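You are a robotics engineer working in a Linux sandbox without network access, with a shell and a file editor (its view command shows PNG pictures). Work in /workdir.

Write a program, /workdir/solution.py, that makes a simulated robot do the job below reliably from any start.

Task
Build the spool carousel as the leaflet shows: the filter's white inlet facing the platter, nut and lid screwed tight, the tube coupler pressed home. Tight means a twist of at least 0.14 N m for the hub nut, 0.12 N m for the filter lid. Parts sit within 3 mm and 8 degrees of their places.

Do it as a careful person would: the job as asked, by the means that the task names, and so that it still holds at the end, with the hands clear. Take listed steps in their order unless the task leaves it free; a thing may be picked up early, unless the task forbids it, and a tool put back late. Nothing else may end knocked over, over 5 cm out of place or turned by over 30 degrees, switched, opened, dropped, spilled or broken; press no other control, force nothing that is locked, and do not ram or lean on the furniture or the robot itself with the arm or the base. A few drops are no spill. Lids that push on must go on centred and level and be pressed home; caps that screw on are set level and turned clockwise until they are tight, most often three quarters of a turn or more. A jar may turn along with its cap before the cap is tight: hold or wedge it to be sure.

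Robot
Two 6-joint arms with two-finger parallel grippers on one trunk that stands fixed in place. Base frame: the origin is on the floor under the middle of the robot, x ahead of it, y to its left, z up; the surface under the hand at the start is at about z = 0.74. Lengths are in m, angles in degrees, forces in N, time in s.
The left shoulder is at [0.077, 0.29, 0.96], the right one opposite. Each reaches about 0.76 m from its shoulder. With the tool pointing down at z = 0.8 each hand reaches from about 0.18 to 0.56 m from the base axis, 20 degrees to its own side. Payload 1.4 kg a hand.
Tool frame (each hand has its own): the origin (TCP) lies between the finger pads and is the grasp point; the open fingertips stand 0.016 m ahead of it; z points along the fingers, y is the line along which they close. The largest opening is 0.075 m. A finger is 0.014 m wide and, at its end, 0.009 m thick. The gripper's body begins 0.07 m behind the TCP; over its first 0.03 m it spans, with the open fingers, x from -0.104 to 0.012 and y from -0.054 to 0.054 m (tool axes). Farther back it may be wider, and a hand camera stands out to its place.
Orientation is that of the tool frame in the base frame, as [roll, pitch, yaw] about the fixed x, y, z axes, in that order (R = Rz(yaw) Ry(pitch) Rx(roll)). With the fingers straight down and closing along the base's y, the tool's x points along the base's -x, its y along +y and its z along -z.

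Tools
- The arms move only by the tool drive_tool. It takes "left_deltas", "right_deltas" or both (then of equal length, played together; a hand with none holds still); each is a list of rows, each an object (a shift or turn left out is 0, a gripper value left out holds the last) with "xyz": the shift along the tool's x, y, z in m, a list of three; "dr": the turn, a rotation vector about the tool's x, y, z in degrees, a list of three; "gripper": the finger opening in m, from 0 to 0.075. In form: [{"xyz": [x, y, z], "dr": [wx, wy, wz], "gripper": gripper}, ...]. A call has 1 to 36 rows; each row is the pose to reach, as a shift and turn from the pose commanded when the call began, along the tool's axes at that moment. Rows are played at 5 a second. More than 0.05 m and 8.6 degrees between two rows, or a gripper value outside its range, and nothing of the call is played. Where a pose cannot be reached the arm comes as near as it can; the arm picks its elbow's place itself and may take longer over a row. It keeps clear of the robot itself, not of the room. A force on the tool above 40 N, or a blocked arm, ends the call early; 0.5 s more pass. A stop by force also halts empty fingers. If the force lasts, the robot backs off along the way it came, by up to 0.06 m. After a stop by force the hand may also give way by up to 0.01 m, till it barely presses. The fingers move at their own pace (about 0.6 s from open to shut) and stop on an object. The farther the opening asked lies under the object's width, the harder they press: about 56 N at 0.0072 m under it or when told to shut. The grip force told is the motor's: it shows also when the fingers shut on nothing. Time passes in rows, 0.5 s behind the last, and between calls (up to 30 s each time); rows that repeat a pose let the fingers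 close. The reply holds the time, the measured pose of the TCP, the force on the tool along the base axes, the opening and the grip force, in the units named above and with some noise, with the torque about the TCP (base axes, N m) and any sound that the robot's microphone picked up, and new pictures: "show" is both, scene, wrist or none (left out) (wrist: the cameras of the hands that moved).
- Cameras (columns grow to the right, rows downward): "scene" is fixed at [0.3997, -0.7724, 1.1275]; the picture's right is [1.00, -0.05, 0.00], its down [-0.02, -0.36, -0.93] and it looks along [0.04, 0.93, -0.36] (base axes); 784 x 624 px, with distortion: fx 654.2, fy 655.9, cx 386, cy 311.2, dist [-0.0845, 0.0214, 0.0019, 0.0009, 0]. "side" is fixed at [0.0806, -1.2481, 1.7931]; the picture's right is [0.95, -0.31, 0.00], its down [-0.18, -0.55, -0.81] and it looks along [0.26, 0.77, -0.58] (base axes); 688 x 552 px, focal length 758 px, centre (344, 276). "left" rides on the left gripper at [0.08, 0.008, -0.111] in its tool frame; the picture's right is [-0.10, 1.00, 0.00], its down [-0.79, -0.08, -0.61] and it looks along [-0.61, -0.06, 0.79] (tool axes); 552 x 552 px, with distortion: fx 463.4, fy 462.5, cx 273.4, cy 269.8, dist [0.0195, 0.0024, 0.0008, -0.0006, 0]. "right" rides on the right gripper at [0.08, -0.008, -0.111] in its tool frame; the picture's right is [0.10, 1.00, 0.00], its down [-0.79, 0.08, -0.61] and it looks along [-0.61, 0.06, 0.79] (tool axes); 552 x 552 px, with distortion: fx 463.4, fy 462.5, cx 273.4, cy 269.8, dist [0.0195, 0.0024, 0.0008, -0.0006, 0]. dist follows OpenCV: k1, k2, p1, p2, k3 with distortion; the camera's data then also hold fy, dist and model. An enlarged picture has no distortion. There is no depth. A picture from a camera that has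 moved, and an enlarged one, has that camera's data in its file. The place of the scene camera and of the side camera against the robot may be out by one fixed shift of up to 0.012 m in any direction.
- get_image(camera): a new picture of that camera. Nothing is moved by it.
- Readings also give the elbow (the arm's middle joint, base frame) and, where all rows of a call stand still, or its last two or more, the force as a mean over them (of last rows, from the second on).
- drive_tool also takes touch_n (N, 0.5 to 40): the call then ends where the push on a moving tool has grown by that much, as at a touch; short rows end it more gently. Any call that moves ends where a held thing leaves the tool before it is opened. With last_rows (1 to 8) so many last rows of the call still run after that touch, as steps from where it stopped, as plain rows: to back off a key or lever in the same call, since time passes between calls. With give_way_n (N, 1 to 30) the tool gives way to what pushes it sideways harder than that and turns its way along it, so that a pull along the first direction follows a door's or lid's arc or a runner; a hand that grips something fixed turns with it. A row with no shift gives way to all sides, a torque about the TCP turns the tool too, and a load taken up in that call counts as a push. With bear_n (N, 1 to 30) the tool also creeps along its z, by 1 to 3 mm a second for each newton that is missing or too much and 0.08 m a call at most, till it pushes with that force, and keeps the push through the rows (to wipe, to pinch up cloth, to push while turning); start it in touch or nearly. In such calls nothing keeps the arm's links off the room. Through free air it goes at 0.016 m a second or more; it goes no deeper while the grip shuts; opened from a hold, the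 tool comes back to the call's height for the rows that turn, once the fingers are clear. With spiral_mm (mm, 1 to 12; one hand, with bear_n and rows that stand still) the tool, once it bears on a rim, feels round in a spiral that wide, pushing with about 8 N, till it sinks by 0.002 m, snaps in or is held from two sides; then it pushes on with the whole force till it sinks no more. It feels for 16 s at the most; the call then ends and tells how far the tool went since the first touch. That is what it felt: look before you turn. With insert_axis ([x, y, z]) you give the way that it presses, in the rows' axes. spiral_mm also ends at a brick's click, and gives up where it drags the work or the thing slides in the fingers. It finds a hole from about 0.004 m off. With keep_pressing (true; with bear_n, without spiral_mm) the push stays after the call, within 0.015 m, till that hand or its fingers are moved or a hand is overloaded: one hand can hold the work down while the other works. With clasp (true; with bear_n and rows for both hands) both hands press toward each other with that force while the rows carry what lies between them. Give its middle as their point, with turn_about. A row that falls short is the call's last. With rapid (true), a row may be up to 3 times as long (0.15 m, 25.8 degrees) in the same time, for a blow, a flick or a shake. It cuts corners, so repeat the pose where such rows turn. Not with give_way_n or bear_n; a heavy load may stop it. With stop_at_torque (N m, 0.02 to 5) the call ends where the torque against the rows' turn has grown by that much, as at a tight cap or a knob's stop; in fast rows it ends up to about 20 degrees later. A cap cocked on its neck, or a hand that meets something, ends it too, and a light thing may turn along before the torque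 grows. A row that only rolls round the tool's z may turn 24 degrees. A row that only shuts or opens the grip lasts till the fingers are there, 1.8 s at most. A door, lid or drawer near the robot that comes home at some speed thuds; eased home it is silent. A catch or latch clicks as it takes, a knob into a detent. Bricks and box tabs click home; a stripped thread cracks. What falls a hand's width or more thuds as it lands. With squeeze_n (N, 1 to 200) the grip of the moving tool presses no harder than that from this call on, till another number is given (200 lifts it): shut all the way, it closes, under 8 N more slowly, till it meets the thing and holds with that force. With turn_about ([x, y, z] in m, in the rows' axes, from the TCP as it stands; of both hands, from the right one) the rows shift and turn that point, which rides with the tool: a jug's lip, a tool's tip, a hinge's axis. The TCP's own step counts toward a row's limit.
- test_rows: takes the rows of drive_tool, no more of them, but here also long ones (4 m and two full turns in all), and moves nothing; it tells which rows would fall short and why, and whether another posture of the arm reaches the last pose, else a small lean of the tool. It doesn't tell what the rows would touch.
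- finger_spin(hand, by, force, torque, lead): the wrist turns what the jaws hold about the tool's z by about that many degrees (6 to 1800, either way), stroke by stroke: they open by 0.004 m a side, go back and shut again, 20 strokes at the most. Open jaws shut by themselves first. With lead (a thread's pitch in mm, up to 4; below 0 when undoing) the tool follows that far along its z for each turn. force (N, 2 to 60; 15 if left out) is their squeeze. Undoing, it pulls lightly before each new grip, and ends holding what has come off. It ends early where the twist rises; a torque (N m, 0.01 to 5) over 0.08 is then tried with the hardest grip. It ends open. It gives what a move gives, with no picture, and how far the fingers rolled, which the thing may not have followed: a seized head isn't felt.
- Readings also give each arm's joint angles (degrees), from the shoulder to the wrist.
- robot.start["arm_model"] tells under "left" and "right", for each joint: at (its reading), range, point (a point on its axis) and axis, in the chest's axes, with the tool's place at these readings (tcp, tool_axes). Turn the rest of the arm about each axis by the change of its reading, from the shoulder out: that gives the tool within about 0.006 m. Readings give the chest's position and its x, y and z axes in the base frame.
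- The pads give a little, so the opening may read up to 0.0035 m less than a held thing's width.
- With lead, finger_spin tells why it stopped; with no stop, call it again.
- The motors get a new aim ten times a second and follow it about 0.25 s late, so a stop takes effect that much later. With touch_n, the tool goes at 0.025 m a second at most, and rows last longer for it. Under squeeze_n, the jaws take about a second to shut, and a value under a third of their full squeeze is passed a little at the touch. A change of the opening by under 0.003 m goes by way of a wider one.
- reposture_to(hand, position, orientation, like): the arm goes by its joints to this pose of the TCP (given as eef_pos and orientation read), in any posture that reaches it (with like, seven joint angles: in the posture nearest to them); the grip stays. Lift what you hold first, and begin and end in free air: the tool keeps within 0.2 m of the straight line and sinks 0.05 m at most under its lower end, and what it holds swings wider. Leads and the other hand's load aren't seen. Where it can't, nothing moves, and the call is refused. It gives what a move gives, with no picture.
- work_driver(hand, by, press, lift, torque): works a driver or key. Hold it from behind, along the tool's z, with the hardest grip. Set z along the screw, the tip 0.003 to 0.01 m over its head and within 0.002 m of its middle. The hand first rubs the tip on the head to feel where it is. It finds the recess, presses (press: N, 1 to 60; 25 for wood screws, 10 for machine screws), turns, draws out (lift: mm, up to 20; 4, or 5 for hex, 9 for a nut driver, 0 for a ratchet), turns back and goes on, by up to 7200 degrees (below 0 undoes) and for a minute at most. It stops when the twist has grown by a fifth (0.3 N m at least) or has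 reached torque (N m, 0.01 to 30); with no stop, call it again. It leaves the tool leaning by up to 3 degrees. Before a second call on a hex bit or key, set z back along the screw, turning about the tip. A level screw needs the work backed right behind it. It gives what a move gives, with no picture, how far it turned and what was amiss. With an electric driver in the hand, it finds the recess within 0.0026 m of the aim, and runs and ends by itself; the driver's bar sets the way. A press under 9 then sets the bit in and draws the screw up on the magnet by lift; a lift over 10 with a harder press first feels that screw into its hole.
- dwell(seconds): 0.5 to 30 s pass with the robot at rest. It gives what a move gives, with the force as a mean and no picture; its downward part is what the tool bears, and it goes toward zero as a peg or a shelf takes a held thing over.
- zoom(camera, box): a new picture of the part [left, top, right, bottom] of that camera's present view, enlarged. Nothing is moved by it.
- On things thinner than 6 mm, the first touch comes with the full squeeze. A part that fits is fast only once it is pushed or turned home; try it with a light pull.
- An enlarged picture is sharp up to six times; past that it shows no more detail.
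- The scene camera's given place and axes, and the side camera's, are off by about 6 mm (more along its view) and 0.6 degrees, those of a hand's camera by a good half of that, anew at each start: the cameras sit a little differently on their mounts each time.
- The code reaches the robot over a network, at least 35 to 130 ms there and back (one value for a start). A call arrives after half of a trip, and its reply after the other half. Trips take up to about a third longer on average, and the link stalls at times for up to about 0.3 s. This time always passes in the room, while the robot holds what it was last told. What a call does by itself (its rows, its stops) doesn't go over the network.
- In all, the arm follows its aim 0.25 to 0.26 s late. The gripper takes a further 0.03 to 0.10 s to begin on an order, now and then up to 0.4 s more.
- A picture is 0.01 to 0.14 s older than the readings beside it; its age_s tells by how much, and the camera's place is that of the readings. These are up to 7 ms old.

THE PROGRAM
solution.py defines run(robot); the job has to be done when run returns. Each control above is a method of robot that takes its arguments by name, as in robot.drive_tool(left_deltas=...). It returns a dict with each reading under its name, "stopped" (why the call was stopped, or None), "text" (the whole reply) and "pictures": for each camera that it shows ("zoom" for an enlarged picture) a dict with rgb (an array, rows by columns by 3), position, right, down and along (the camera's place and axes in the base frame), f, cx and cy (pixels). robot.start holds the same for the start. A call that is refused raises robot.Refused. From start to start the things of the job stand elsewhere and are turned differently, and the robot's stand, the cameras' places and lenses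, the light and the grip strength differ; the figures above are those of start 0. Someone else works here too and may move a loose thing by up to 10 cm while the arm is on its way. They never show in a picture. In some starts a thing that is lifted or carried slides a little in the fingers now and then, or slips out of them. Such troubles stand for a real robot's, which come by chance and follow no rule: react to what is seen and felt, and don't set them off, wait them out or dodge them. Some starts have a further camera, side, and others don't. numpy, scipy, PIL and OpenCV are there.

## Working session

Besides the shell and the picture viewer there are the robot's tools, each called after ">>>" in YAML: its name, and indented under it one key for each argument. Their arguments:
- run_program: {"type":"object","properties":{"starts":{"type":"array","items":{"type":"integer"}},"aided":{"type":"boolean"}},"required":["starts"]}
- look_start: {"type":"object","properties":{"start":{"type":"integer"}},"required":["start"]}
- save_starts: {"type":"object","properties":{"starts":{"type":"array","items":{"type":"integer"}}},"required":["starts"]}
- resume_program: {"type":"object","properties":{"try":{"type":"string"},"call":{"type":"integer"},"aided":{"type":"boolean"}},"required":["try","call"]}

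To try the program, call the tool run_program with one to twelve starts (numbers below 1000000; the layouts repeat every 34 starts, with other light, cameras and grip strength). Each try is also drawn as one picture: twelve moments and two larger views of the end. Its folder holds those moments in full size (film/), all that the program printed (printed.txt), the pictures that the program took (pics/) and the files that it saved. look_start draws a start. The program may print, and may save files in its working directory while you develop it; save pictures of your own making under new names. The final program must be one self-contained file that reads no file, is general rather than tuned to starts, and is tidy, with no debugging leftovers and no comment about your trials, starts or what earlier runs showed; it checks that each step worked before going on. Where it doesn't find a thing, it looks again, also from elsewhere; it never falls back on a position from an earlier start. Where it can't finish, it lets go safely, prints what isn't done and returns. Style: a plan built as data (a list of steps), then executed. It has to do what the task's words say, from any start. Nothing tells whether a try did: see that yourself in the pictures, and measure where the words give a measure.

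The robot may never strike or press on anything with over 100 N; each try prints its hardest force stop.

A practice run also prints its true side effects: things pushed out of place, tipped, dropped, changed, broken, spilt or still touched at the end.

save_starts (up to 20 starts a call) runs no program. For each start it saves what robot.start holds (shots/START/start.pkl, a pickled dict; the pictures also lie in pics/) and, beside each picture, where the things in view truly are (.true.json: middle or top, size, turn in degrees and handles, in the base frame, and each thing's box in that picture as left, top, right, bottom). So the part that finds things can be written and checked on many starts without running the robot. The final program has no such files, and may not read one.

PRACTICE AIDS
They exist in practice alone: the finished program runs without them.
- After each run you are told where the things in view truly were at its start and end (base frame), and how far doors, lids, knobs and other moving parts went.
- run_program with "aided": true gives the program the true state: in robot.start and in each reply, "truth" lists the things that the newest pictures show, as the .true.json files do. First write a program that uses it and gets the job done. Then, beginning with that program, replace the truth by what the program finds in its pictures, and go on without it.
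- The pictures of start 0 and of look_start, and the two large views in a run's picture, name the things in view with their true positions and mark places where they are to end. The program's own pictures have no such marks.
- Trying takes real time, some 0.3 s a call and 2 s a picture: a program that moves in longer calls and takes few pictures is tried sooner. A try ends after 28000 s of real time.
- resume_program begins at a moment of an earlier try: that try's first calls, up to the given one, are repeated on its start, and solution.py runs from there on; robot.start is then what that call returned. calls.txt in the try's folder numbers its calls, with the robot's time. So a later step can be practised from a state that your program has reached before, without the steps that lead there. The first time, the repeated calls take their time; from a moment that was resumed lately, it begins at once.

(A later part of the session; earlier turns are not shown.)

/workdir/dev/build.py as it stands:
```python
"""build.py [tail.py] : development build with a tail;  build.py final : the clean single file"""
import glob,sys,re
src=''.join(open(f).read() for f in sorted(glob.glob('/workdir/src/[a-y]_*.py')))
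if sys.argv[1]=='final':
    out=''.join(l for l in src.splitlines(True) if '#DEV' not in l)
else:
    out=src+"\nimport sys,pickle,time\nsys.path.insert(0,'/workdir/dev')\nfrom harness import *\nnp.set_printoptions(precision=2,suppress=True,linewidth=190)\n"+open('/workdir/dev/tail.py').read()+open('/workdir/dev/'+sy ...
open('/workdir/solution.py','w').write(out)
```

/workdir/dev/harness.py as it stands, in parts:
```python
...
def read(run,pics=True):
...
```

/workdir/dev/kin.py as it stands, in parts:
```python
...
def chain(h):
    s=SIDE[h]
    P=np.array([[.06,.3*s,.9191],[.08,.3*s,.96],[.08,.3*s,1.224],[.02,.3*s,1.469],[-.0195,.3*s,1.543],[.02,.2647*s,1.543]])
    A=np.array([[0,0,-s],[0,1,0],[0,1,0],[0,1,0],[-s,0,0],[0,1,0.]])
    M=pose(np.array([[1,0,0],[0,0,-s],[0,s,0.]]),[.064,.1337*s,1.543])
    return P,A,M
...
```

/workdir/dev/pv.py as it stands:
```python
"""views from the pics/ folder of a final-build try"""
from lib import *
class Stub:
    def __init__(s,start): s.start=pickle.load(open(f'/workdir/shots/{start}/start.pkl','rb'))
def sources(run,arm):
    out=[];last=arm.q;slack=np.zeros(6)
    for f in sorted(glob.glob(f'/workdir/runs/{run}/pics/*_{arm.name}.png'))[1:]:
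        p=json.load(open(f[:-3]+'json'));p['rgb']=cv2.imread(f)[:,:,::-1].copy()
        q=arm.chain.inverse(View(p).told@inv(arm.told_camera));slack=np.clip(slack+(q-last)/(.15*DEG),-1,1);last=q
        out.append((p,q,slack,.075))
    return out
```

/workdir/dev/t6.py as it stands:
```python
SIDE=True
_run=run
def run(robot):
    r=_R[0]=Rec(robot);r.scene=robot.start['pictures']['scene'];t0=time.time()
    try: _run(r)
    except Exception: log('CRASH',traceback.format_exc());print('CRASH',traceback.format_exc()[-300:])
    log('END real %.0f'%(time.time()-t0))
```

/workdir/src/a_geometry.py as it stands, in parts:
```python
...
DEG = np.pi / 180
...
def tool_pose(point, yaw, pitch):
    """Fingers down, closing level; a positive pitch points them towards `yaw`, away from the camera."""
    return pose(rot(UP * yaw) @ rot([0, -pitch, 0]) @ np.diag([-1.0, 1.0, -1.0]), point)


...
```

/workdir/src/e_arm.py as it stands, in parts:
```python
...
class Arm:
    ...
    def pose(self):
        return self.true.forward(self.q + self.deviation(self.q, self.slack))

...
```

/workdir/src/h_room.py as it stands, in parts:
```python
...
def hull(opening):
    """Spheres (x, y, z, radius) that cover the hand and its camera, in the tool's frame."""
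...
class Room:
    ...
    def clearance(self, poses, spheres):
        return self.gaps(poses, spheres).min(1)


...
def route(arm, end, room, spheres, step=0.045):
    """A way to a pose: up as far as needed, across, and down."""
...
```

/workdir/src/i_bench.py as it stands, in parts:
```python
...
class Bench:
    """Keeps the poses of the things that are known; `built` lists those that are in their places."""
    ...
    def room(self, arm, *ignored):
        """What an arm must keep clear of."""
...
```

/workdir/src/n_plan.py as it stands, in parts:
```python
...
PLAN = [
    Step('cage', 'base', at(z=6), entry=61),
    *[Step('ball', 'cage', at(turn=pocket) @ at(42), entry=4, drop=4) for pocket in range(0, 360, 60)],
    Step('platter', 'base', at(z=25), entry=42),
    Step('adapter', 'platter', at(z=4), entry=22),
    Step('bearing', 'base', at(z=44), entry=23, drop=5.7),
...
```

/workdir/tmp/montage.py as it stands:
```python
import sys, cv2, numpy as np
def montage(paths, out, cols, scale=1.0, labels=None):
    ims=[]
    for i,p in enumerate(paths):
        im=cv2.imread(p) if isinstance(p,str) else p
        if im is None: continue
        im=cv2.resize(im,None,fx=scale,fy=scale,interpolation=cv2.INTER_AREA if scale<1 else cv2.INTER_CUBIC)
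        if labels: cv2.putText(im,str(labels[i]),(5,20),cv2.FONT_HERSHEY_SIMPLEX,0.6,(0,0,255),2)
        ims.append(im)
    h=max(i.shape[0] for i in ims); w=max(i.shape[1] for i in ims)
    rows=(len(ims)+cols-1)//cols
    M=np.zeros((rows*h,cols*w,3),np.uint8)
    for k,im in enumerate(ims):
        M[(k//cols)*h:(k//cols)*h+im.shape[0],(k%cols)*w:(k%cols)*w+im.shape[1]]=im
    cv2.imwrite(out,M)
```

```bash
cd /workdir && cat src/k_handling.py src/j_grasps.py
```

```text
# ---------------------------------------------------------------------------------------------
# Taking parts up and setting them down
# ---------------------------------------------------------------------------------------------

class Misfit(Trouble):
    """The load cannot go to its seat the way it is held."""


@dataclass(eq=False)
class Load:
    """A part in a hand. In the tool's frame, `held` is its pose as last seen and `expected` as known otherwise;
    `felt` tells that its height there has been found by touch, and `mishaps` how many it has been through."""
    arm: Arm
    part: Thing
    hold: Hold
    held: np.ndarray
    expected: np.ndarray
    width: float
    felt: bool = False
    mishaps: int = 0

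    @property
    def spheres(self):
        dots = apply(self.held, self.part.shape.dots[::4])
        return np.c_[dots, np.full(len(dots), 2 * MM)]

    @property
    def gone(self):
        return self.arm.width < max(self.width - 0.005, self.width / 2)

    def update(self):
        self.part.pose = self.arm.pose @ self.held

    def feel(self):
        """Checks that the part is still in the fingers."""
        self.update()
        if self.gone:
            raise Trouble(f'the {self.part.kind} slipped out of the fingers')

    def height(self, T):
        """How far the part is above where it would be with the tool at T."""
        return self.arm.error(T, self.held[:3, 3])[2]

    def push(self, path, force):
        """Moves along a path, at the height at which the part is now, while pushing it down."""
        push, height = -UP * force, self.height(path[0])
        torque = np.cross(path[-1][:3, :3] @ self.held[:3, 3], push)
        self.arm.follow([raised(T, height) for T in path], hold=1, free=False, wrench=np.r_[push, torque])
        self.part.fast |= 'snap' in str(self.arm.reply.get('heard'))


class Handler(Bench):
    """Takes parts up, carries them and sets them down."""

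    def __init__(self, robot, plan):
        super().__init__(robot, plan)
        self.load, self.tried = None, []

    def choose(self, part, seat, arms, near=None):
        """The (cost, arm, grasp) that best takes a part to a seat; `near` is a tool pose to keep to."""
        table, options = grasps(part, self.besides(part)), []
        for arm, end in product(arms, either_end(part)):
            poses, room = part.pose @ end @ table, self.room(arm, part)
            costs = taking_effort(arm, part.hold, poses, room)
            rows = np.isfinite(costs).any(1)
            if part.kind == 'ball':
                costs += putting_effort(arm, part.hold, grasps(part, []), seat, room).min()
            else:
                costs[rows] += best_turned(putting_effort(arm, part.hold, table[rows], seat, room), seat.turns)
            for tried_arm, T in self.tried:
                if tried_arm is arm and np.linalg.norm(T[:3, 3] - part.middle) < 0.05:
                    costs += 3 * np.exp(-4 * unlike(poses, T) ** 2)
            change = 0 if near is None else 3 * np.minimum(unlike(poses, near), 0.5)
            best = np.unravel_index((costs + change).argmin(), costs.shape)
            options.append((costs[best], arm, end @ table[best]))
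        return min(options, key=lambda option: option[0])

    def over(self, arm, part, grasp, gap):
        """The tool's pose for a grasp, raised till the fingertips are `gap` above the part and what it sits on."""
        T = part.pose @ grasp
        return above(arm, T, self.top_at(part.pose, 0.01) + gap - apply(T, FINGERTIPS)[:, 2].min())

    def top_at(self, T, radius):
        """The height of the highest thing that stands within some radius of a pose."""
        return max((t.top for t in self.things if apart(t.pose, T) < radius and t.kind not in ('leaflet', 'tray')), default=TABLE)

    def approach(self, part, seat, arm, grasp):
        """Brings the open fingers just over a part. Gives the grasp, now chosen from close by, that takes it to a seat."""
        T = self.over(arm, part, grasp, 0.025)
        lookouts = np.array([above(arm, T, height) for height in np.arange(0, 0.1, 0.01)])
        clear = self.room(arm).clearance(lookouts, hull(WIDE_OPEN)) > 0.012
        self.go(arm, lookouts[(clear * (2 - behind_shelf(arm, lookouts, part.middle))).argmax()], WIDE_OPEN)
        self.track_around(arm.look(), part)
        self.locate(arm, part, 0.01)
        grasp = self.hover(part, seat, arm)
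        if behind_shelf(arm, arm.pose[None], part.middle).all():
            return grasp
        self.locate(arm, part, 0.003)
        return self.hover(part, seat, arm)

    def hover(self, part, seat, arm):
        """Chooses a grasp like the one that the hand is set for, and takes the fingers just over the part for it."""
        cost, _, grasp = self.choose(part, seat, [arm], arm.goal)
        log('  grasp', f'{cost:.2f}', tool_text(part.pose @ grasp))  #DEV
        if cost == np.inf:
            raise Trouble(f'there is no room to take the {part.kind}')
        if arm.width > part.hold.opening + 0.003:
            arm.grip(part.hold.opening)
        T = self.over(arm, part, grasp, 0.006)
        change = difference(T, arm.goal)
        if np.linalg.norm(change[3:]) > 12 * DEG:
            self.go(arm, T, show=False)
        elif np.linalg.norm(change[:3]) > 3 * MM or np.linalg.norm(change[3:]) > 3 * DEG:
            arm.glide(T, 0.015, hold=1)
        return grasp

    def seize(self, part, seat, arm, grasp):
        """Shuts the fingers on a part, in such a way that it can go to a seat."""
        try:
            grasp = self.approach(part, seat, arm, grasp)
        finally:
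            T, hold = part.pose @ grasp, part.hold
            self.tried.append((arm, T))
        for tolerance in (3, 4, 5):
            arm.descend(T, 1.2 * MM, PAD)
            log('  down', arm.error(T, PAD) / MM, 'q3 %.0f' % (arm.q[2] / DEG))  #DEV
            if arm.error(T, PAD)[2] > (hold.slack + 2.5) * MM:
                break
            if np.linalg.norm(arm.error(T, PAD)[:2]) > tolerance * MM:
                continue
            before = arm.pose
            arm.grip(0, squeeze_n=hold.squeeze)
            log('  shut', f'{arm.width / MM:.1f}', arm.reading('gripper_force'), arm.error(T, PAD) / MM)  #DEV
            gripped = max(hold.width - 4, 1) < arm.width / MM < hold.width + 1.5
            if gripped and arm.error(T, PAD)[2] < hold.slack * MM:
                tool = nudged(before, difference(arm.pose, before) * 0.7)
                held = inv(tool) @ part.pose @ either_end(part)[int(grasp[2, 2] > 0)]
                held = pose(swing(held[:3, 2], held[:3, 2] * [1, 0, 1]) @ held[:3, :3], held[:3, 3] * [1, 0, 1])
                self.load = Load(arm, part, hold, held, held, arm.width)
                return
            arm.grip(hold.opening)
            if not gripped:
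                break
        raise Trouble(f'the fingers did not get hold of the {part.kind}')

    def lift(self):
        arm = self.load.arm
        arm.follow([above(arm, arm.goal, 0.035 * t) for t in eased(3)], hold=1, free=False)
        self.load.feel()

    def sight_load(self, view):
        """Measures how the load sits in the fingers; it may have slid or tipped in them."""
        load = self.load
        load.update()
        part, shape, across = load.part, load.part.shape, unit(view.tool[:3, 1] * [1, 1, 0])
        others, expected = in_the_way(view, shape, part.pose, self.besides(part)), view.tool @ load.expected
        axes, pad = np.kron(np.eye(2), np.c_[np.cross(across, UP), across, UP]), apply(view.tool, PAD)
        freedom = lever(expected[:3, 3] - pad) @ axes * np.repeat([MM, DEG], 3)
        firm, loose = (freedom * np.square(spread) @ freedom.T
                       for spread in ([0.8, 0.4, 0.6, 0.6, 1.5, 3], [2.5, 0.4, 4, 1, 6, 4]))
        tried = [slide(view, shape, part.pose @ spin(turn), 0.003, others) for turn in shape.turns if abs(turn) < 7 * DEG]
        fit = fit_edges([view], shape, max(tried, key=lambda pair: pair[1])[0], firm, 1.2 * MM, others, expected)
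        moved = np.linalg.norm(fit.pose[:3, 3] - expected[:3, 3]) > 2.5 * MM
        log('  held', f'{fit.share:.2f} {fit.seen:.0f}', step_text(fit.pose, expected, axes))  #DEV
        if moved or fit.share < 0.8:
            if part.kind == 'post':
                shifts = [axes[:3, :3] @ [ahead * MM, 0, -sink * MM]
                          for ahead, sink in product(range(-6, 7, 3), range(-6, 13, 2))]
                slid = fit_rod(view, shape, expected, shifts, loose, others, 0.04 if load.felt else 0.008)
            else:
                guesses = [nudged(pose(p=pad), axes @ [ahead * MM, 0, -sink * MM, 0, tilt * DEG, 0]) @ shifted(expected, -pad)
                           for ahead, sink, tilt in product((-5, 0, 5), (-4, 0, 4, 8, 12), (-10, 0, 10))]
                slid = best_fit(view, shape, [slide(view, shape, T, 0.003, others) for T in guesses], loose, others, expected)
            log('  slid', f'{slid.share:.2f} {slid.seen:.0f}', step_text(slid.pose, expected, axes))  #DEV
            if slid.share > max(0.45, fit.share + (-0.02 if moved else 0.08)):
                fit, load.expected = slid, inv(view.tool) @ slid.pose
        if part.kind == 'housing' and (turned := best_turn(view, fit, firm, others, 39)) is not fit:
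            log('  slid', f'{turned.share:.2f} {turned.seen:.0f}', step_text(turned.pose, expected, axes), 'TURNED')  #DEV
            fit, load.expected = turned, inv(view.tool) @ turned.pose
        show(view, f'held {part.kind} {fit.share:.2f}', [(shape, fit.pose, others)])  #DEV
        if fit.share < load.hold.shown:
            raise Misfit(f'the {part.kind} does not sit in the fingers as it should')
        load.held, part.pose = inv(view.tool) @ fit.pose, fit.pose

    def carry(self, seat):
        """Carries the load over a seat. Gives the turn about the seat's axis with which it is to go in."""
        load = self.load
        arm, part, turns = load.arm, load.part, np.array([spin(yaw * DEG) for yaw in YAWS])
        room = self.room(arm, part)
        if part.kind == 'ball':
            table, middle = grasps(Thing('ball', seat.pose), []), part.shape.middle
            R = table[:, 0][putting_effort(arm, load.hold, table, seat, room).min(1).argmin()][:3, :3].T
            load.held = load.expected = pose(R, apply(load.held, middle) - R @ middle)
        costs = putting_effort(arm, load.hold, turns @ inv(load.held), replace(seat, drop=seat.drop + 1.5 * MM), room)
        costs[YAWS % seat.turns > 0] = np.inf
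        if costs.min() == np.inf:
            raise Misfit(f'there is no room to put the {part.kind} down')
        turn = turns[costs.argmin()]
        nearby = [t.top for t in self.built if apart(t.pose, seat.pose) < 0.06]
        height = max([seat.entry + HOVER] + [top + 0.008 - seat.pose[2, 3] for top in nearby])
        T = above(arm, seat.pose @ turn @ inv(load.held), height)
        log('  put', f'{costs.min():.2f}', tool_text(T))  #DEV
        self.go(arm, T, load=load)
        load.feel()
        return turn

    def release(self):
        """Lets go of the load, opening as far as there is room and not so far as to jam, and lifts the hand clear of it."""
        load, self.load = self.load, None
        arm, part = load.arm, load.part
        load.update()
        room, openings = self.room(arm, part), np.minimum((load.hold.width + np.array([20, 14, 8])) * MM, WIDE_OPEN)
        gaps = np.array([room.clearance(arm.pose, hull(opening))[0] for opening in openings])
        opening = openings[(gaps > min(4 * MM, gaps[-1] - 0.5 * MM)).argmax()]
        arm.grip(opening)
        if arm.width < opening - 1.5 * MM:
            log('  JAMMED', opening, arm.width)  #DEV
            arm.grip((arm.width + load.width) / 2)
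        self.withdraw(arm, self.top_at(part.pose, 0.01))

    def withdraw(self, arm, height):
        """Lifts a hand straight up till its fingertips are above some height."""
        T = arm.pose
        rise = max(height + 0.012 - apply(T, [0, 0, 0.016])[2], 0.005)
        arm.follow([above(arm, T, rise * t) for t in eased(rise / 0.012)], hold=2, show=True)

    def free_seats(self, part):
        """Some free places on the table, among the other parts, where a part may be set down."""
        points = level_grid(0.02, bounds=((0.24, 0.58), (-0.36, 0.42))).reshape(-1, 3)
        points = points[(points[:, :2] @ self.area.equations[:, :2].T + self.area.equations[:, 2]).max(1) < 0.02]
        boxes = [box for t in self.besides(part) if t.kind != 'leaflet' for box in footprints(t.shape, t.pose)]
        gaps = Room(boxes + self.clutter, self.all('leaflet')[0].pose, self.wall).distance(points) - part.shape.radius
        merit = np.minimum(gaps, 0.03 + 1.4 * part.shape.middle[2]) - 0.1 * np.linalg.norm(points[:, :2] - [0.38, 0], axis=1)
        seats = []
        for i in np.argsort(-merit):
            if gaps[i] > 0.012 and len(seats) < 6 and all(np.linalg.norm(points[i] - s.pose[:3, 3]) > 0.07 for s in seats):
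                seats.append(Seat(pose(p=points[i])))
        return seats

    def set_down(self, seat):
        """Sets the load down on the table."""
        load = self.load
        arm, part = load.arm, load.part
        turn = self.carry(seat)
        with suppress(Misfit):
            self.sight_load(arm.zoom(part.middle, part.shape.size + 0.01))
        T = seat.pose @ turn @ inv(load.held)
        arm.glide(raised(T, 0.005), 0.01, hold=1)
        arm.glide(raised(T, -0.002), 0.003, hold=1, free=False)
        self.release()
        part.pose = shifted(seat.pose @ turn, (part.pose[:3, 3] - seat.pose[:3, 3]) * [1, 1, 0])

    def put_aside(self):
        """Sets the load down on any free place that the hand gets to."""
        for seat in self.free_seats(self.load.part):
            with suppress(Misfit):
                return self.set_down(seat)
        raise Trouble(f'there is no free place for the {self.load.part.kind}')

    def ways(self, part, seat):
        """The (cost, arm, grasp, part, place) of each way to begin: directly, or by moving the part or a tall neighbour."""
        tall = [t for t in self.besides(part, *self.built)
                if t.kind == 'post' and min(apart(t.pose, T) for T in (part.pose, seat.pose)) < 0.16]
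        options = [(*self.choose(part, seat, self.arms), part, seat)]
        for mover in [part] + tall:
            was, places = mover.pose, self.free_seats(mover)
            if mover is part and (seat.turns == 360 or not part.upright):
                rest = shifted(was, -np.r_[part.middle[:2], floor_under(part.middle, self.things)])
                turned = [Seat(place.pose @ spin(turn * DEG) @ rest, 360) for place in places for turn in range(0, 360, 45)]
                places = turned if part.upright else places + turned
            for place in places:
                cost, arm, grasp = self.choose(mover, place, self.arms)
                if cost < options[0][0]:
                    mover.pose = place.pose
                    cost = 0.4 * cost + self.choose(part, seat, self.arms)[0] + {'washer': 10, 'post': 3}.get(mover.kind, 2)
                    mover.pose = was
                    options.append((cost, arm, grasp, mover, place))
        return options

    def fetch(self, kind, seat):
        """Picks up a part for a seat; where that is awkward or out of reach, after a detour."""
        for _ in range(4):
            options = [(*self.choose(part, seat, self.arms), part, seat) for part in self.loose(kind)]
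            best = min(options, key=lambda option: option[0])
            if best[0] > AWKWARD:
                self.scrutinize(best[3])
                best = min(self.ways(best[3], seat), key=lambda option: option[0])
            cost, arm, grasp, part, place = best
            log(part.kind, arm.name, f'{cost:.2f}', tool_text(part.pose @ grasp), f'VIA {place.pose[:2, 3]}' * (place is not seat))  #DEV
            if cost == np.inf:
                raise Trouble(f'the {kind} is out of reach')
            self.seize(part, place, arm, grasp)
            self.lift()
            if place is seat:
                return
            self.set_down(place)
        raise Trouble(f'the {kind} could not be brought within reach')


# ---------------------------------------------------------------------------------------------
# Choosing how to hold a part
# ---------------------------------------------------------------------------------------------

YAWS = np.arange(0, 360, 10)
PAD = np.array([0, 0, 11 * MM])
HOVER = 22 * MM
AWKWARD = 7.0


@dataclass(frozen=True)
class Seat:
    """Where a part is to go. It may be turned there by any multiple of `turns` degrees.

    It begins to engage `entry` above its pose, and the fingers let go of it `drop` above it.
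    """
    pose: np.ndarray
    turns: int = 10
    entry: float = 0.0
    drop: float = 0.0
    stroke: int = 0


def grasps(part, things):
    """Tool poses in a part's frame, by pitch and yaw. The part's axis runs through PAD."""
    tips = part.hold.tips * MM
    if part.upright:
        pitches, tips = np.r_[-20:46:5], max(tips, floor_under(part.middle, things) - part.pose[2, 3] - 1.5 * MM)
    else:
        pitches = np.r_[-80:81:5]
    heights = tips + 5 * MM * np.cos(pitches * DEG) + 6 * MM * abs(np.sin(pitches * DEG))
    if part.kind == 'ball':
        caged = any(t.kind == 'cage' and apart(t.pose, part.pose) < t.shape.radius + 0.01 for t in things)
        heights[:] = part.shape.radius + 3.5 * MM * caged
    row = [tool_pose(UP * height, 0, pitch * DEG) @ pose(p=-PAD) for height, pitch in zip(heights, pitches)]
    return np.array([spin(yaw * DEG) for yaw in YAWS]) @ np.array(row)[:, None]


def either_end(part):
    """The frames, in its own, that a part may be given: of a lying felt either end may become the top."""
    reversed_frame = pose(np.diag([1.0, -1.0, -1.0]), UP * part.shape.height)
    return [np.eye(4)] + [reversed_frame] * (part.kind == 'felt' and not part.upright)


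def shortfall(value, enough):
    return np.maximum(1 - value / enough, 0) ** 2


def effort(arm, poses, room, opening, lift, fussiness):
    """How awkward each of some tool poses is; infinite where the hand cannot get down to it from `lift` above.

    `fussiness` is how much it matters that the camera looks down steeply, which makes it judge distances well.
    """
    T = poses.reshape(-1, 4, 4)
    reach = np.minimum(arm.room(T), arm.room(pose(p=UP * lift) @ T))
    costs, within = np.full(len(T), np.inf), reach > 3 * DEG
    if within.any():
        T, eye, spheres = T[within], arm.camera[:3, 3], hull(opening)
        gaps = room.gaps(T, spheres)
        fingers, body = (gaps[:, chosen].min(1) for chosen in (spheres[:, 3] < 6 * MM, spheres[:, 3] > 6 * MM))
        sight = room.clearance(T, np.c_[np.linspace(0.25 * eye, eye, 12), np.full(12, 7 * MM)])
        slant = np.arccos(T[:, 2, :3] @ unit(eye - PAD))
        q = arm.true.inverse(T)
        costs[within] = (3 * shortfall(reach[within], 20 * DEG) + 5 * shortfall(fingers, 7 * MM) + 3 * shortfall(body, 22 * MM)
                         + 3 * (sight < 0) + fussiness * (np.maximum(slant - 30 * DEG, 0) / (20 * DEG)) ** 2
                         + 0.3 / np.tan(np.minimum(q[:, 2] - 14 * DEG, 90 * DEG)) ** 2
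                         + 0.2 * q[:, 5] ** 2 + 4 * np.minimum(q[:, 1], 0) ** 2 + 0.5 * np.arccos(-T[:, 2, 2].clip(-1, 1)) ** 2
                         + np.where((fingers > 0.5 * MM) & (body > 4 * MM), 0, np.inf))
    return costs.reshape(poses.shape[:-2])


def taking_effort(arm, hold, poses, room):
    """The effort of taking a part with the tool at each pose of a table."""
    allowed = np.isin(YAWS, hold.sides) & (abs(poses[..., 2, 1]) < 0.18) & (poses[..., 2, 2] < -0.6)
    costs = np.full(allowed.shape, np.inf)
    costs[allowed] = effort(arm, poses[allowed], room, hold.opening, 0.025, 0.3)
    return costs + 30 * poses[..., 2, 1] ** 2


def putting_effort(arm, hold, table, seat, room):
    """The effort of putting a part in its seat with the tool at each pose of a table, and of turning it there."""
    costs = effort(arm, raised(seat.pose, seat.drop) @ table, room, (hold.width + 8) * MM,
                   seat.entry - seat.drop + HOVER, 1.0 if seat.entry else 0.1)
    return np.mean([np.roll(costs, k, -1) for k in range(seat.stroke // 10 + 1)], 0)


def best_turned(costs, turns):
    """For each grasp the least cost, if the part may be turned by multiples of `turns` degrees."""
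    return np.min([np.roll(costs, turn // 10, -1) for turn in range(0, 360, turns)], 0)


def unlike(poses, T):
    """Roughly the angle by which each of some poses is turned from T."""
    return np.linalg.norm(poses[..., :3, :3] - T[:3, :3], axis=(-2, -1))
```

```bash
cd /workdir && export OMP_NUM_THREADS=1 && cp -r src old/src_037 && python3 dev/build.py t6.py && cat dev/lib.py | head -40 && cat > dev/an71.py <<'EOF'
from pv import *
import os
for s in sorted(int(x) for x in os.listdir('/workdir/shots')):
    st=Stub(s)
    b=Bench(st,PLAN)
    out=[]
    for arm in b.arms:
        T=tool_pose([0.27, 0.33 * arm.chain.side, 1.05], 0, 14 * DEG)
        try:
            sp=hull(arm.width);room=b.room(arm)
            r=route(arm,T,room,sp)
            out.append(f'{arm.pose[:3,3].round(3)} n={len(r)} gap0={room.clearance(arm.pose,sp)[0]*1000:.0f} min={room.clearance(r,sp).min()*1000:.0f}')
        except Trouble as e:
            out.append(f'{arm.pose[:3,3].round(3)} FAIL {e}')
    print(s,*out)
EOF
PYTHONPATH=dev python3 dev/an71.py
```

```text
"""loads the src files into one namespace (development only)"""
import glob,os,sys,pickle,time
sys.path.insert(0,'/workdir/tmp')
from montage import montage
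for _f in sorted(glob.glob(os.environ.get('SRC','/workdir/src')+'/[a-y]_*.py')):
    exec(compile(open(_f).read(),_f,'exec'),globals())
np.set_printoptions(precision=2,suppress=True,linewidth=190)
def overlay(view,items,sc=1.0,box=None,r=1):
    im=cv2.resize(view.rgb[:,:,::-1].copy(),None,fx=sc,fy=sc,interpolation=cv2.INTER_CUBIC)
    for k,it in enumerate(items):
        shape,T=it[:2];P,D,w=outline(view,shape,T,it[2] if len(it)>2 else ())
        if len(P)==0: continue
        for p,x in zip(view.project(apply(T,P)),w):
            cv2.circle(im,tuple(int(round(v*8)) for v in (p+.5)*sc-.5),8*r,[(0,0,255),(255,0,255),(0,255,0)][k%3] if x>.9 else (255,128,0),-1,cv2.LINE_AA,3)
    if box is not None:
        c=(view.project(box[0])*sc).astype(int);h=int(box[1]/view.pixel_size(box[0])*sc)
        im=cv2.getRectSubPix(im,(2*h,2*h),tuple(map(float,c)));im=cv2.resize(im,(box[2],box[2]),interpolation=cv2.INTER_AREA)
    return im
from harness import *
def load_run(run):
    """calibrated arms and all wrist views of a run"""
    out=pickle.load(open(f'/workdir/runs/{run}/out.pkl','rb'));R=Replay(run)
    A={h:Arm(R,h,s) for h,s in(('left',1),('right',-1))}
    for h,a in A.items(): a.mount=out[h]['mount'];a.white=out[h]['white'];a.adjust(out[h]['errors'])
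    V={}
    for i,(nm,kw,r) in enumerate(read(run)):
        if nm in('drive_tool','reposture_to') and isinstance(r,dict):
            h=kw.get('hand') or ('left' if 'left_deltas' in kw else 'right');a=A[h];a.take(r)
            if h in r['pictures']: V[i]=a.look();V[i].who=h
    for h,a in A.items():
        balance_white(a,[v for v in V.values() if v.who==h][:8])
    for i,v in V.items(): V[i]=A[v.who].view(*v.source);V[i].who=v.who
    return out,A,V
import json,re
NAMES={'ball cage':'cage','spool platter':'platter','ball bearing':'bearing','brass washer':'washer','filter post':'post','hub adapter':'adapter','filter housing':'housing','hub nut':'nut','felt wiper':'felt','steel ball':'ball','carousel base':'base'}
def truth(run,base):
    """true start poses, carried into the frame in which the base is at `base`"""
    s=int(re.search(r'start(\d+)',run).group(1))%34
    th=json.load(open(f'/workdir/shots/{s}/pics/000_scene.true.json'))['things']
    P=[(NAMES.get(t['name'],t['name']),pose(rot(UP*t['yaw']*DEG),[*t['centre'][:2],t['foot_top_z'][0]]),t) for t in th]Traceback (most recent call last):
  File "/workdir/dev/an71.py", line 1, in <module>
    from pv import *
  File "/workdir/dev/pv.py", line 2, in <module>
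    from lib import *
  File "/workdir/dev/lib.py", line 4, in <module>
    from montage import montage
  File "/workdir/tmp/montage.py", line 1, in <module>
    import sys, cv2, numpy as np
ModuleNotFoundError: No module named 'cv2'
```

>>> save_starts:
  starts: [1000,1001,1002,1003,1004,1005,1006,1007,1008,1009,1010,1011,1012,1013,1014,1015,1016,1017,1018,1019]

```text
shots/1000: start.pkl, pics/000_scene.true.json, pics/000_right.true.json, pics/000_left.true.json, pics/000_side.true.json
shots/1001: start.pkl, pics/000_scene.true.json, pics/000_right.true.json, pics/000_left.true.json, pics/000_side.true.json
shots/1002: start.pkl, pics/000_scene.true.json, pics/000_right.true.json, pics/000_left.true.json, pics/000_side.true.json
shots/1003: start.pkl, pics/000_scene.true.json, pics/000_right.true.json, pics/000_left.true.json, pics/000_side.true.json
shots/1004: start.pkl, pics/000_scene.true.json, pics/000_right.true.json, pics/000_left.true.json, pics/000_side.true.json
shots/1005: start.pkl, pics/000_scene.true.json, pics/000_right.true.json, pics/000_left.true.json, pics/000_side.true.json
shots/1006: start.pkl, pics/000_scene.true.json, pics/000_right.true.json, pics/000_left.true.json, pics/000_side.true.json
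shots/1007: start.pkl, pics/000_scene.true.json, pics/000_right.true.json, pics/000_left.true.json, pics/000_side.true.json
shots/1008: start.pkl, pics/000_scene.true.json, pics/000_right.true.json, pics/000_left.true.json, pics/000_side.true.json
shots/1009: start.pkl, pics/000_scene.true.json, pics/000_right.true.json, pics/000_left.true.json, pics/000_side.true.json
shots/1010: start.pkl, pics/000_scene.true.json, pics/000_right.true.json, pics/000_left.true.json, pics/000_side.true.json
shots/1011: start.pkl, pics/000_scene.true.json, pics/000_right.true.json, pics/000_left.true.json, pics/000_side.true.json
shots/1012: start.pkl, pics/000_scene.true.json, pics/000_right.true.json, pics/000_left.true.json, pics/000_side.true.json
shots/1013: start.pkl, pics/000_scene.true.json, pics/000_right.true.json, pics/000_left.true.json, pics/000_side.true.json
shots/1014: start.pkl, pics/000_scene.true.json, pics/000_right.true.json, pics/000_left.true.json, pics/000_side.true.json
shots/1015: start.pkl, pics/000_scene.true.json, pics/000_right.true.json, pics/000_left.true.json, pics/000_side.true.json
shots/1016: start.pkl, pics/000_scene.true.json, pics/000_right.true.json, pics/000_left.true.json, pics/000_side.true.json
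shots/1017: start.pkl, pics/000_scene.true.json, pics/000_right.true.json, pics/000_left.true.json, pics/000_side.true.json
shots/1018: start.pkl, pics/000_scene.true.json, pics/000_right.true.json, pics/000_left.true.json, pics/000_side.true.json
shots/1019: start.pkl, pics/000_scene.true.json, pics/000_right.true.json, pics/000_left.true.json, pics/000_side.true.json
```

```bash
cd /workdir && python3 dev/build.py t6.py && wc -l solution.py && python3 -c "import ast;ast.parse(open('solution.py').read())" && df -h /workdir | tail -1
```

```text
2801 solution.py
/dev/vda        252G   18G   64G  22% /
```

>>> run_program:
  starts: [62,35,67,34,101,69,96,102]

```text
start 62: the program ran to its end; ended at 1242 s after 619 calls; force stops 0; side effects: none; picture: runs/039_start62/film.png
truly, at the start (base frame, m): carousel base middle [0.37, -0.009, 0.773], turned -87.0 degrees; ball cage middle [0.367, 0.197, 0.749], turned -94.0 degrees; steel ball middle [0.278, 0.147, 0.749], turned -44.0 degrees; steel ball middle [0.527, -0.043, 0.755], turned -161.0 degrees; steel ball middle [0.616, 0.182, 0.749], turned 71.0 degrees; steel ball middle [0.537, -0.131, 0.749], turned 30.0 degrees; steel ball middle [0.449, 0.128, 0.749], turned -173.0 degrees; steel ball middle [0.28, -0.237, 0.749], turned 114.0 degrees; spool platter middle [0.528, 0.306, 0.753], turned 144.0 degrees; ball bearing middle [0.566, 0.155, 0.759], turned -90.0 degrees; hub adapter middle [0.531, -0.268, 0.751], turned 145.0 degrees; brass washer middle [0.566, 0.1, 0.757], turned -90.0 degrees; filter post middle [0.566, 0.04, 0.786], turned -90.0 degrees; filter housing middle [0.402, -0.185, 0.759], turned 8.0 degrees; felt wiper middle [0.255, -0.041, 0.749], turned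 -148.0 degrees; hub nut middle [0.489, -0.192, 0.746], turned -146.0 degrees
truly, at the end (base frame, m): carousel base middle [0.37, -0.009, 0.773], turned -87.0 degrees; ball cage middle [0.368, 0.025, 0.755], turned -117.0 degrees; steel ball middle [0.41, 0.028, 0.755], turned -29.0 degrees; steel ball middle [0.391, -0.01, 0.755], turned -102.0 degrees; steel ball middle [0.349, -0.012, 0.755], turned -5.0 degrees; steel ball middle [0.327, 0.023, 0.755], turned 156.0 degrees; steel ball middle [0.388, 0.062, 0.755], turned -141.0 degrees; steel ball middle [0.346, 0.059, 0.755], turned 169.0 degrees; spool platter middle [0.369, 0.025, 0.778], turned 92.0 degrees; ball bearing middle [0.369, 0.025, 0.787], turned -153.0 degrees; hub adapter middle [0.369, 0.024, 0.78], turned -170.0 degrees; brass washer middle [0.368, 0.025, 0.792], turned -154.0 degrees; filter post middle [0.374, -0.095, 0.786], turned -179.0 degrees; filter housing middle [0.374, -0.091, 0.831], turned -89.0 degrees; felt wiper middle [0.374, -0.095, 0.839], turned -175.0 degrees; hub nut middle [0.368, 0.025, 0.8], turned -69.0 degrees
The carousel is built.

start 35: the program ran to its end; ended at 1302 s after 687 calls; force stops 0; side effects: none; picture: runs/039_start35/film.png
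truly, at the start (base frame, m): carousel base middle [0.365, 0.031, 0.773], turned -90.0 degrees; ball cage middle [0.318, 0.277, 0.749], turned -93.0 degrees; steel ball middle [0.44, 0.388, 0.749], turned 142.0 degrees; steel ball middle [0.306, 0.181, 0.749], turned 73.0 degrees; steel ball middle [0.469, -0.22, 0.749], turned -113.0 degrees; steel ball middle [0.578, -0.182, 0.749], turned -98.0 degrees; steel ball middle [0.606, 0.067, 0.749], turned 75.0 degrees; steel ball middle [0.608, 0.018, 0.749], turned 165.0 degrees; spool platter middle [0.678, 0.261, 0.753], turned -11.0 degrees; ball bearing middle [0.557, 0.2, 0.759], turned -90.0 degrees; hub adapter middle [0.381, -0.236, 0.751], turned -44.0 degrees; brass washer middle [0.557, 0.145, 0.757], turned -90.0 degrees; filter post middle [0.557, 0.085, 0.786], turned -90.0 degrees; filter housing middle [0.368, -0.313, 0.759], turned -59.0 degrees; felt wiper middle [0.255, 0.03, 0.749], turned 117.0 degrees; hub nut middle [0.243, -0.192, 0.746], turned 163.0 degrees
truly, at the end (base frame, m): carousel base middle [0.365, 0.031, 0.773], turned -90.0 degrees; ball cage middle [0.366, 0.065, 0.755], turned -143.0 degrees; steel ball middle [0.398, 0.091, 0.755], turned 112.0 degrees; steel ball middle [0.405, 0.049, 0.755], turned 23.0 degrees; steel ball middle [0.36, 0.106, 0.755], turned 19.0 degrees; steel ball middle [0.327, 0.081, 0.755], turned -1.0 degrees; steel ball middle [0.372, 0.023, 0.755], turned 41.0 degrees; steel ball middle [0.332, 0.039, 0.755], turned 115.0 degrees; spool platter middle [0.366, 0.065, 0.778], turned -72.0 degrees; ball bearing middle [0.366, 0.065, 0.787], turned 136.0 degrees; hub adapter middle [0.367, 0.065, 0.78], turned -46.0 degrees; brass washer middle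 [0.365, 0.065, 0.792], turned 129.0 degrees; filter post middle [0.365, -0.055, 0.786], turned 180.0 degrees; filter housing middle [0.365, -0.051, 0.831], turned -90.0 degrees; felt wiper middle [0.365, -0.055, 0.839], turned 79.0 degrees; hub nut middle [0.366, 0.065, 0.8], turned 168.0 degrees
The carousel is built.

start 67: the program ran to its end; ended at 1179 s after 622 calls; force stops 0; side effects: none; picture: runs/039_start67/film.png
truly, at the start (base frame, m): carousel base middle [0.389, 0.129, 0.773], turned -88.0 degrees; ball cage middle [0.363, 0.374, 0.749], turned 100.0 degrees; steel ball middle [0.492, 0.061, 0.749], turned 79.0 degrees; steel ball middle [0.509, -0.012, 0.749], turned 3.0 degrees; steel ball middle [0.37, -0.073, 0.749], turned 142.0 degrees; steel ball middle [0.317, -0.141, 0.749], turned -107.0 degrees; steel ball middle [0.539, 0.268, 0.755], turned 82.0 degrees; steel ball middle [0.258, 0.193, 0.749], turned 111.0 degrees; spool platter middle [0.524, 0.422, 0.753], turned 176.0 degrees; ball bearing middle [0.591, 0.269, 0.759], turned -90.0 degrees; hub adapter middle [0.572, -0.171, 0.751], turned -24.0 degrees; brass washer middle [0.592, 0.214, 0.757], turned -90.0 degrees; filter post middle [0.592, 0.154, 0.786], turned -90.0 degrees; filter housing middle [0.294, -0.018, 0.759], turned 18.0 degrees; felt wiper middle [0.402, -0.013, 0.749], turned 89.0 degrees; hub nut middle [0.418, -0.071, 0.746], turned -22.0 degrees
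truly, at the end (base frame, m): carousel base middle [0.388, 0.129, 0.773], turned -88.0 degrees; ball cage middle [0.388, 0.163, 0.755], turned 81.0 degrees; steel ball middle [0.356, 0.19, 0.755], turned -165.0 degrees; steel ball middle [0.421, 0.137, 0.755], turned 22.0 degrees; steel ball middle [0.394, 0.205, 0.755], turned -134.0 degrees; steel ball middle [0.381, 0.121, 0.755], turned -91.0 degrees; steel ball middle [0.348, 0.148, 0.755], turned -40.0 degrees; steel ball middle [0.427, 0.179, 0.755], turned 144.0 degrees; spool platter middle [0.388, 0.163, 0.778], turned 54.0 degrees; ball bearing middle [0.388, 0.163, 0.787], turned 90.0 degrees; hub adapter middle [0.388, 0.162, 0.78], turned 29.0 degrees; brass washer middle [0.387, 0.163, 0.792], turned 137.0 degrees; filter post middle [0.391, 0.043, 0.786], turned -89.0 degrees; filter housing middle [0.391, 0.047, 0.831], turned -90.0 degrees; felt wiper middle [0.391, 0.044, 0.839], turned -135.0 degrees; hub nut middle [0.388, 0.163, 0.8], turned 147.0 degrees
The carousel is built.

start 34: the program ran to its end; ended at 1240 s after 654 calls; force stops 0; side effects: none; picture: runs/039_start34/film.png
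truly, at the start (base frame, m): carousel base middle [0.362, 0.027, 0.773], turned -102.0 degrees; ball cage middle [0.361, 0.257, 0.749], turned 53.0 degrees; steel ball middle [0.437, -0.074, 0.749], turned 51.0 degrees; steel ball middle [0.62, 0.096, 0.749], turned 14.0 degrees; steel ball middle [0.427, -0.2, 0.749], turned 163.0 degrees; steel ball middle [0.508, -0.128, 0.749], turned 3.0 degrees; steel ball middle [0.46, -0.238, 0.749], turned 173.0 degrees; steel ball middle [0.452, -0.148, 0.749], turned 20.0 degrees; spool platter middle [0.613, 0.307, 0.753], turned 22.0 degrees; ball bearing middle [0.566, 0.155, 0.759], turned -90.0 degrees; hub adapter middle [0.357, -0.157, 0.751], turned -115.0 degrees; brass washer middle [0.566, 0.1, 0.757], turned -90.0 degrees; filter post middle [0.566, 0.04, 0.786], turned -90.0 degrees; filter housing middle [0.262, -0.157, 0.759], turned -51.0 degrees; felt wiper middle [0.607, -0.2, 0.749], turned -146.0 degrees; hub nut middle [0.344, -0.291, 0.746], turned -155.0 degrees
truly, at the end (base frame, m): carousel base middle [0.352, 0.085, 0.773], turned -102.0 degrees; ball cage middle [0.359, 0.118, 0.755], turned 27.0 degrees; steel ball middle [0.397, 0.137, 0.755], turned 55.0 degrees; steel ball middle [0.395, 0.096, 0.755], turned 29.0 degrees; steel ball middle [0.324, 0.141, 0.755], turned -41.0 degrees; steel ball middle [0.358, 0.076, 0.755], turned -78.0 degrees; steel ball middle [0.322, 0.1, 0.755], turned -49.0 degrees; steel ball middle [0.361, 0.16, 0.755], turned 108.0 degrees; spool platter middle [0.359, 0.118, 0.778], turned 170.0 degrees; ball bearing middle [0.359, 0.118, 0.787], turned -111.0 degrees; hub adapter middle [0.359, 0.118, 0.78], turned 170.0 degrees; brass washer middle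 [0.359, 0.118, 0.792], turned -108.0 degrees; filter post middle [0.334, 0.001, 0.786], turned 168.0 degrees; filter housing middle [0.335, 0.005, 0.831], turned -102.0 degrees; felt wiper middle [0.335, 0.001, 0.839], turned -85.0 degrees; hub nut middle [0.359, 0.118, 0.8], turned -59.0 degrees
The carousel is built.

start 101: the program ran to its end; ended at 1154 s after 605 calls; force stops 0; side effects: none; picture: runs/039_start101/film.png
truly, at the start (base frame, m): carousel base middle [0.389, 0.129, 0.773], turned -88.0 degrees; ball cage middle [0.363, 0.374, 0.749], turned 100.0 degrees; steel ball middle [0.492, 0.061, 0.749], turned 79.0 degrees; steel ball middle [0.509, -0.012, 0.749], turned 3.0 degrees; steel ball middle [0.37, -0.073, 0.749], turned 142.0 degrees; steel ball middle [0.317, -0.141, 0.749], turned -107.0 degrees; steel ball middle [0.539, 0.268, 0.755], turned 82.0 degrees; steel ball middle [0.258, 0.193, 0.749], turned 111.0 degrees; spool platter middle [0.524, 0.422, 0.753], turned 176.0 degrees; ball bearing middle [0.591, 0.269, 0.759], turned -90.0 degrees; hub adapter middle [0.572, -0.171, 0.751], turned -24.0 degrees; brass washer middle [0.592, 0.214, 0.757], turned -90.0 degrees; filter post middle [0.592, 0.154, 0.786], turned -90.0 degrees; filter housing middle [0.294, -0.018, 0.759], turned 18.0 degrees; felt wiper middle [0.402, -0.013, 0.749], turned 89.0 degrees; hub nut middle [0.418, -0.071, 0.746], turned -22.0 degrees
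truly, at the end (base frame, m): carousel base middle [0.389, 0.129, 0.773], turned -89.0 degrees; ball cage middle [0.388, 0.163, 0.755], turned 41.0 degrees; steel ball middle [0.381, 0.204, 0.755], turned 157.0 degrees; steel ball middle [0.395, 0.122, 0.755], turned 13.0 degrees; steel ball middle [0.42, 0.191, 0.755], turned 175.0 degrees; steel ball middle [0.35, 0.177, 0.755], turned -73.0 degrees; steel ball middle [0.356, 0.137, 0.755], turned -89.0 degrees; steel ball middle [0.428, 0.149, 0.755], turned 144.0 degrees; spool platter middle [0.388, 0.163, 0.778], turned -144.0 degrees; ball bearing middle [0.388, 0.163, 0.787], turned -130.0 degrees; hub adapter middle [0.388, 0.163, 0.78], turned 33.0 degrees; brass washer middle [0.388, 0.163, 0.792], turned 161.0 degrees; filter post middle [0.391, 0.043, 0.786], turned -89.0 degrees; filter housing middle [0.391, 0.047, 0.831], turned -90.0 degrees; felt wiper middle [0.39, 0.043, 0.839], turned 90.0 degrees; hub nut middle [0.388, 0.163, 0.8], turned 142.0 degrees
The carousel is built.

start 69: the program ran to its end; ended at 1213 s after 650 calls; force stops 0; side effects: none; picture: runs/039_start69/film.png
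truly, at the start (base frame, m): carousel base middle [0.365, 0.031, 0.773], turned -90.0 degrees; ball cage middle [0.318, 0.277, 0.749], turned -93.0 degrees; steel ball middle [0.44, 0.388, 0.749], turned 142.0 degrees; steel ball middle [0.306, 0.181, 0.749], turned 73.0 degrees; steel ball middle [0.469, -0.22, 0.749], turned -113.0 degrees; steel ball middle [0.578, -0.182, 0.749], turned -98.0 degrees; steel ball middle [0.606, 0.067, 0.749], turned 75.0 degrees; steel ball middle [0.608, 0.018, 0.749], turned 165.0 degrees; spool platter middle [0.678, 0.261, 0.753], turned -11.0 degrees; ball bearing middle [0.557, 0.2, 0.759], turned -90.0 degrees; hub adapter middle [0.381, -0.236, 0.751], turned -44.0 degrees; brass washer middle [0.557, 0.145, 0.757], turned -90.0 degrees; filter post middle [0.557, 0.085, 0.786], turned -90.0 degrees; filter housing middle [0.368, -0.313, 0.759], turned -59.0 degrees; felt wiper middle [0.255, 0.03, 0.749], turned 117.0 degrees; hub nut middle [0.243, -0.192, 0.746], turned 163.0 degrees
truly, at the end (base frame, m): carousel base middle [0.365, 0.031, 0.773], turned -90.0 degrees; ball cage middle [0.365, 0.065, 0.755], turned -129.0 degrees; steel ball middle [0.391, 0.098, 0.755], turned 133.0 degrees; steel ball middle [0.407, 0.059, 0.755], turned 58.0 degrees; steel ball middle [0.35, 0.103, 0.755], turned 13.0 degrees; steel ball middle [0.324, 0.072, 0.755], turned 27.0 degrees; steel ball middle [0.38, 0.026, 0.755], turned 49.0 degrees; steel ball middle [0.338, 0.033, 0.755], turned 125.0 degrees; spool platter middle [0.365, 0.065, 0.778], turned -37.0 degrees; ball bearing middle [0.365, 0.065, 0.787], turned 3.0 degrees; hub adapter middle [0.365, 0.065, 0.78], turned 5.0 degrees; brass washer middle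 [0.365, 0.065, 0.792], turned 2.0 degrees; filter post middle [0.365, -0.055, 0.786], turned 180.0 degrees; filter housing middle [0.365, -0.051, 0.831], turned -90.0 degrees; felt wiper middle [0.365, -0.055, 0.839], turned 49.0 degrees; hub nut middle [0.365, 0.065, 0.8], turned 172.0 degrees
The carousel is built.

start 96: the program ran to its end; ended at 1242 s after 681 calls; force stops 0; side effects: none; picture: runs/039_start96/film.png
truly, at the start (base frame, m): carousel base middle [0.37, -0.009, 0.773], turned -87.0 degrees; ball cage middle [0.367, 0.197, 0.749], turned -94.0 degrees; steel ball middle [0.278, 0.147, 0.749], turned -44.0 degrees; steel ball middle [0.527, -0.043, 0.755], turned -161.0 degrees; steel ball middle [0.616, 0.183, 0.749], turned 71.0 degrees; steel ball middle [0.537, -0.13, 0.749], turned 30.0 degrees; steel ball middle [0.448, 0.128, 0.749], turned -173.0 degrees; steel ball middle [0.28, -0.237, 0.749], turned 114.0 degrees; spool platter middle [0.528, 0.307, 0.753], turned 144.0 degrees; ball bearing middle [0.566, 0.155, 0.759], turned -90.0 degrees; hub adapter middle [0.531, -0.268, 0.751], turned 145.0 degrees; brass washer middle [0.566, 0.1, 0.757], turned -90.0 degrees; filter post middle [0.566, 0.04, 0.786], turned -90.0 degrees; filter housing middle [0.402, -0.185, 0.759], turned 8.0 degrees; felt wiper middle [0.255, -0.041, 0.749], turned -148.0 degrees; hub nut middle [0.489, -0.192, 0.746], turned -146.0 degrees
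truly, at the end (base frame, m): carousel base middle [0.37, -0.009, 0.773], turned -87.0 degrees; ball cage middle [0.368, 0.024, 0.755], turned -115.0 degrees; steel ball middle [0.41, 0.029, 0.755], turned -8.0 degrees; steel ball middle [0.394, -0.01, 0.755], turned -97.0 degrees; steel ball middle [0.351, -0.013, 0.755], turned -13.0 degrees; steel ball middle [0.327, 0.021, 0.755], turned 140.0 degrees; steel ball middle [0.386, 0.063, 0.755], turned -147.0 degrees; steel ball middle [0.344, 0.059, 0.755], turned 165.0 degrees; spool platter middle [0.369, 0.025, 0.778], turned 88.0 degrees; ball bearing middle [0.368, 0.025, 0.787], turned -153.0 degrees; hub adapter middle [0.368, 0.025, 0.78], turned -172.0 degrees; brass washer middle [0.368, 0.025, 0.792], turned -127.0 degrees; filter post middle [0.374, -0.095, 0.786], turned -178.0 degrees; filter housing middle [0.373, -0.091, 0.831], turned -88.0 degrees; felt wiper middle [0.374, -0.095, 0.839], turned -179.0 degrees; hub nut middle [0.368, 0.025, 0.8], turned -69.0 degrees
The carousel is built.

start 102: the program ran to its end; ended at 1241 s after 645 calls; force stops 0; side effects: none; picture: runs/039_start102/film.png
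truly, at the start (base frame, m): carousel base middle [0.362, 0.027, 0.773], turned -102.0 degrees; ball cage middle [0.361, 0.257, 0.749], turned 53.0 degrees; steel ball middle [0.437, -0.074, 0.749], turned 51.0 degrees; steel ball middle [0.62, 0.096, 0.749], turned 14.0 degrees; steel ball middle [0.427, -0.2, 0.749], turned 163.0 degrees; steel ball middle [0.508, -0.128, 0.749], turned 3.0 degrees; steel ball middle [0.46, -0.238, 0.749], turned 173.0 degrees; steel ball middle [0.452, -0.148, 0.749], turned 20.0 degrees; spool platter middle [0.613, 0.308, 0.753], turned 22.0 degrees; ball bearing middle [0.566, 0.155, 0.759], turned -90.0 degrees; hub adapter middle [0.357, -0.157, 0.751], turned -115.0 degrees; brass washer middle [0.566, 0.1, 0.757], turned -90.0 degrees; filter post middle [0.566, 0.04, 0.786], turned -90.0 degrees; filter housing middle [0.262, -0.156, 0.759], turned -51.0 degrees; felt wiper middle [0.607, -0.2, 0.749], turned -146.0 degrees; hub nut middle [0.344, -0.291, 0.746], turned -155.0 degrees
truly, at the end (base frame, m): carousel base middle [0.362, 0.027, 0.773], turned -102.0 degrees; ball cage middle [0.37, 0.06, 0.755], turned 47.0 degrees; steel ball middle [0.399, 0.09, 0.755], turned 102.0 degrees; steel ball middle [0.41, 0.05, 0.755], turned 37.0 degrees; steel ball middle [0.357, 0.1, 0.755], turned -59.0 degrees; steel ball middle [0.382, 0.02, 0.755], turned -30.0 degrees; steel ball middle [0.329, 0.069, 0.755], turned -69.0 degrees; steel ball middle [0.341, 0.029, 0.755], turned 49.0 degrees; spool platter middle [0.369, 0.06, 0.778], turned -63.0 degrees; ball bearing middle [0.369, 0.06, 0.787], turned -159.0 degrees; hub adapter middle [0.369, 0.06, 0.78], turned 178.0 degrees; brass washer middle [0.369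, 0.061, 0.792], turned 77.0 degrees; filter post middle [0.345, -0.057, 0.786], turned 168.0 degrees; filter housing middle [0.345, -0.053, 0.831], turned -102.0 degrees; felt wiper middle [0.344, -0.058, 0.839], turned -84.0 degrees; hub nut middle [0.369, 0.06, 0.8], turned -114.0 degrees
The carousel is built.
```

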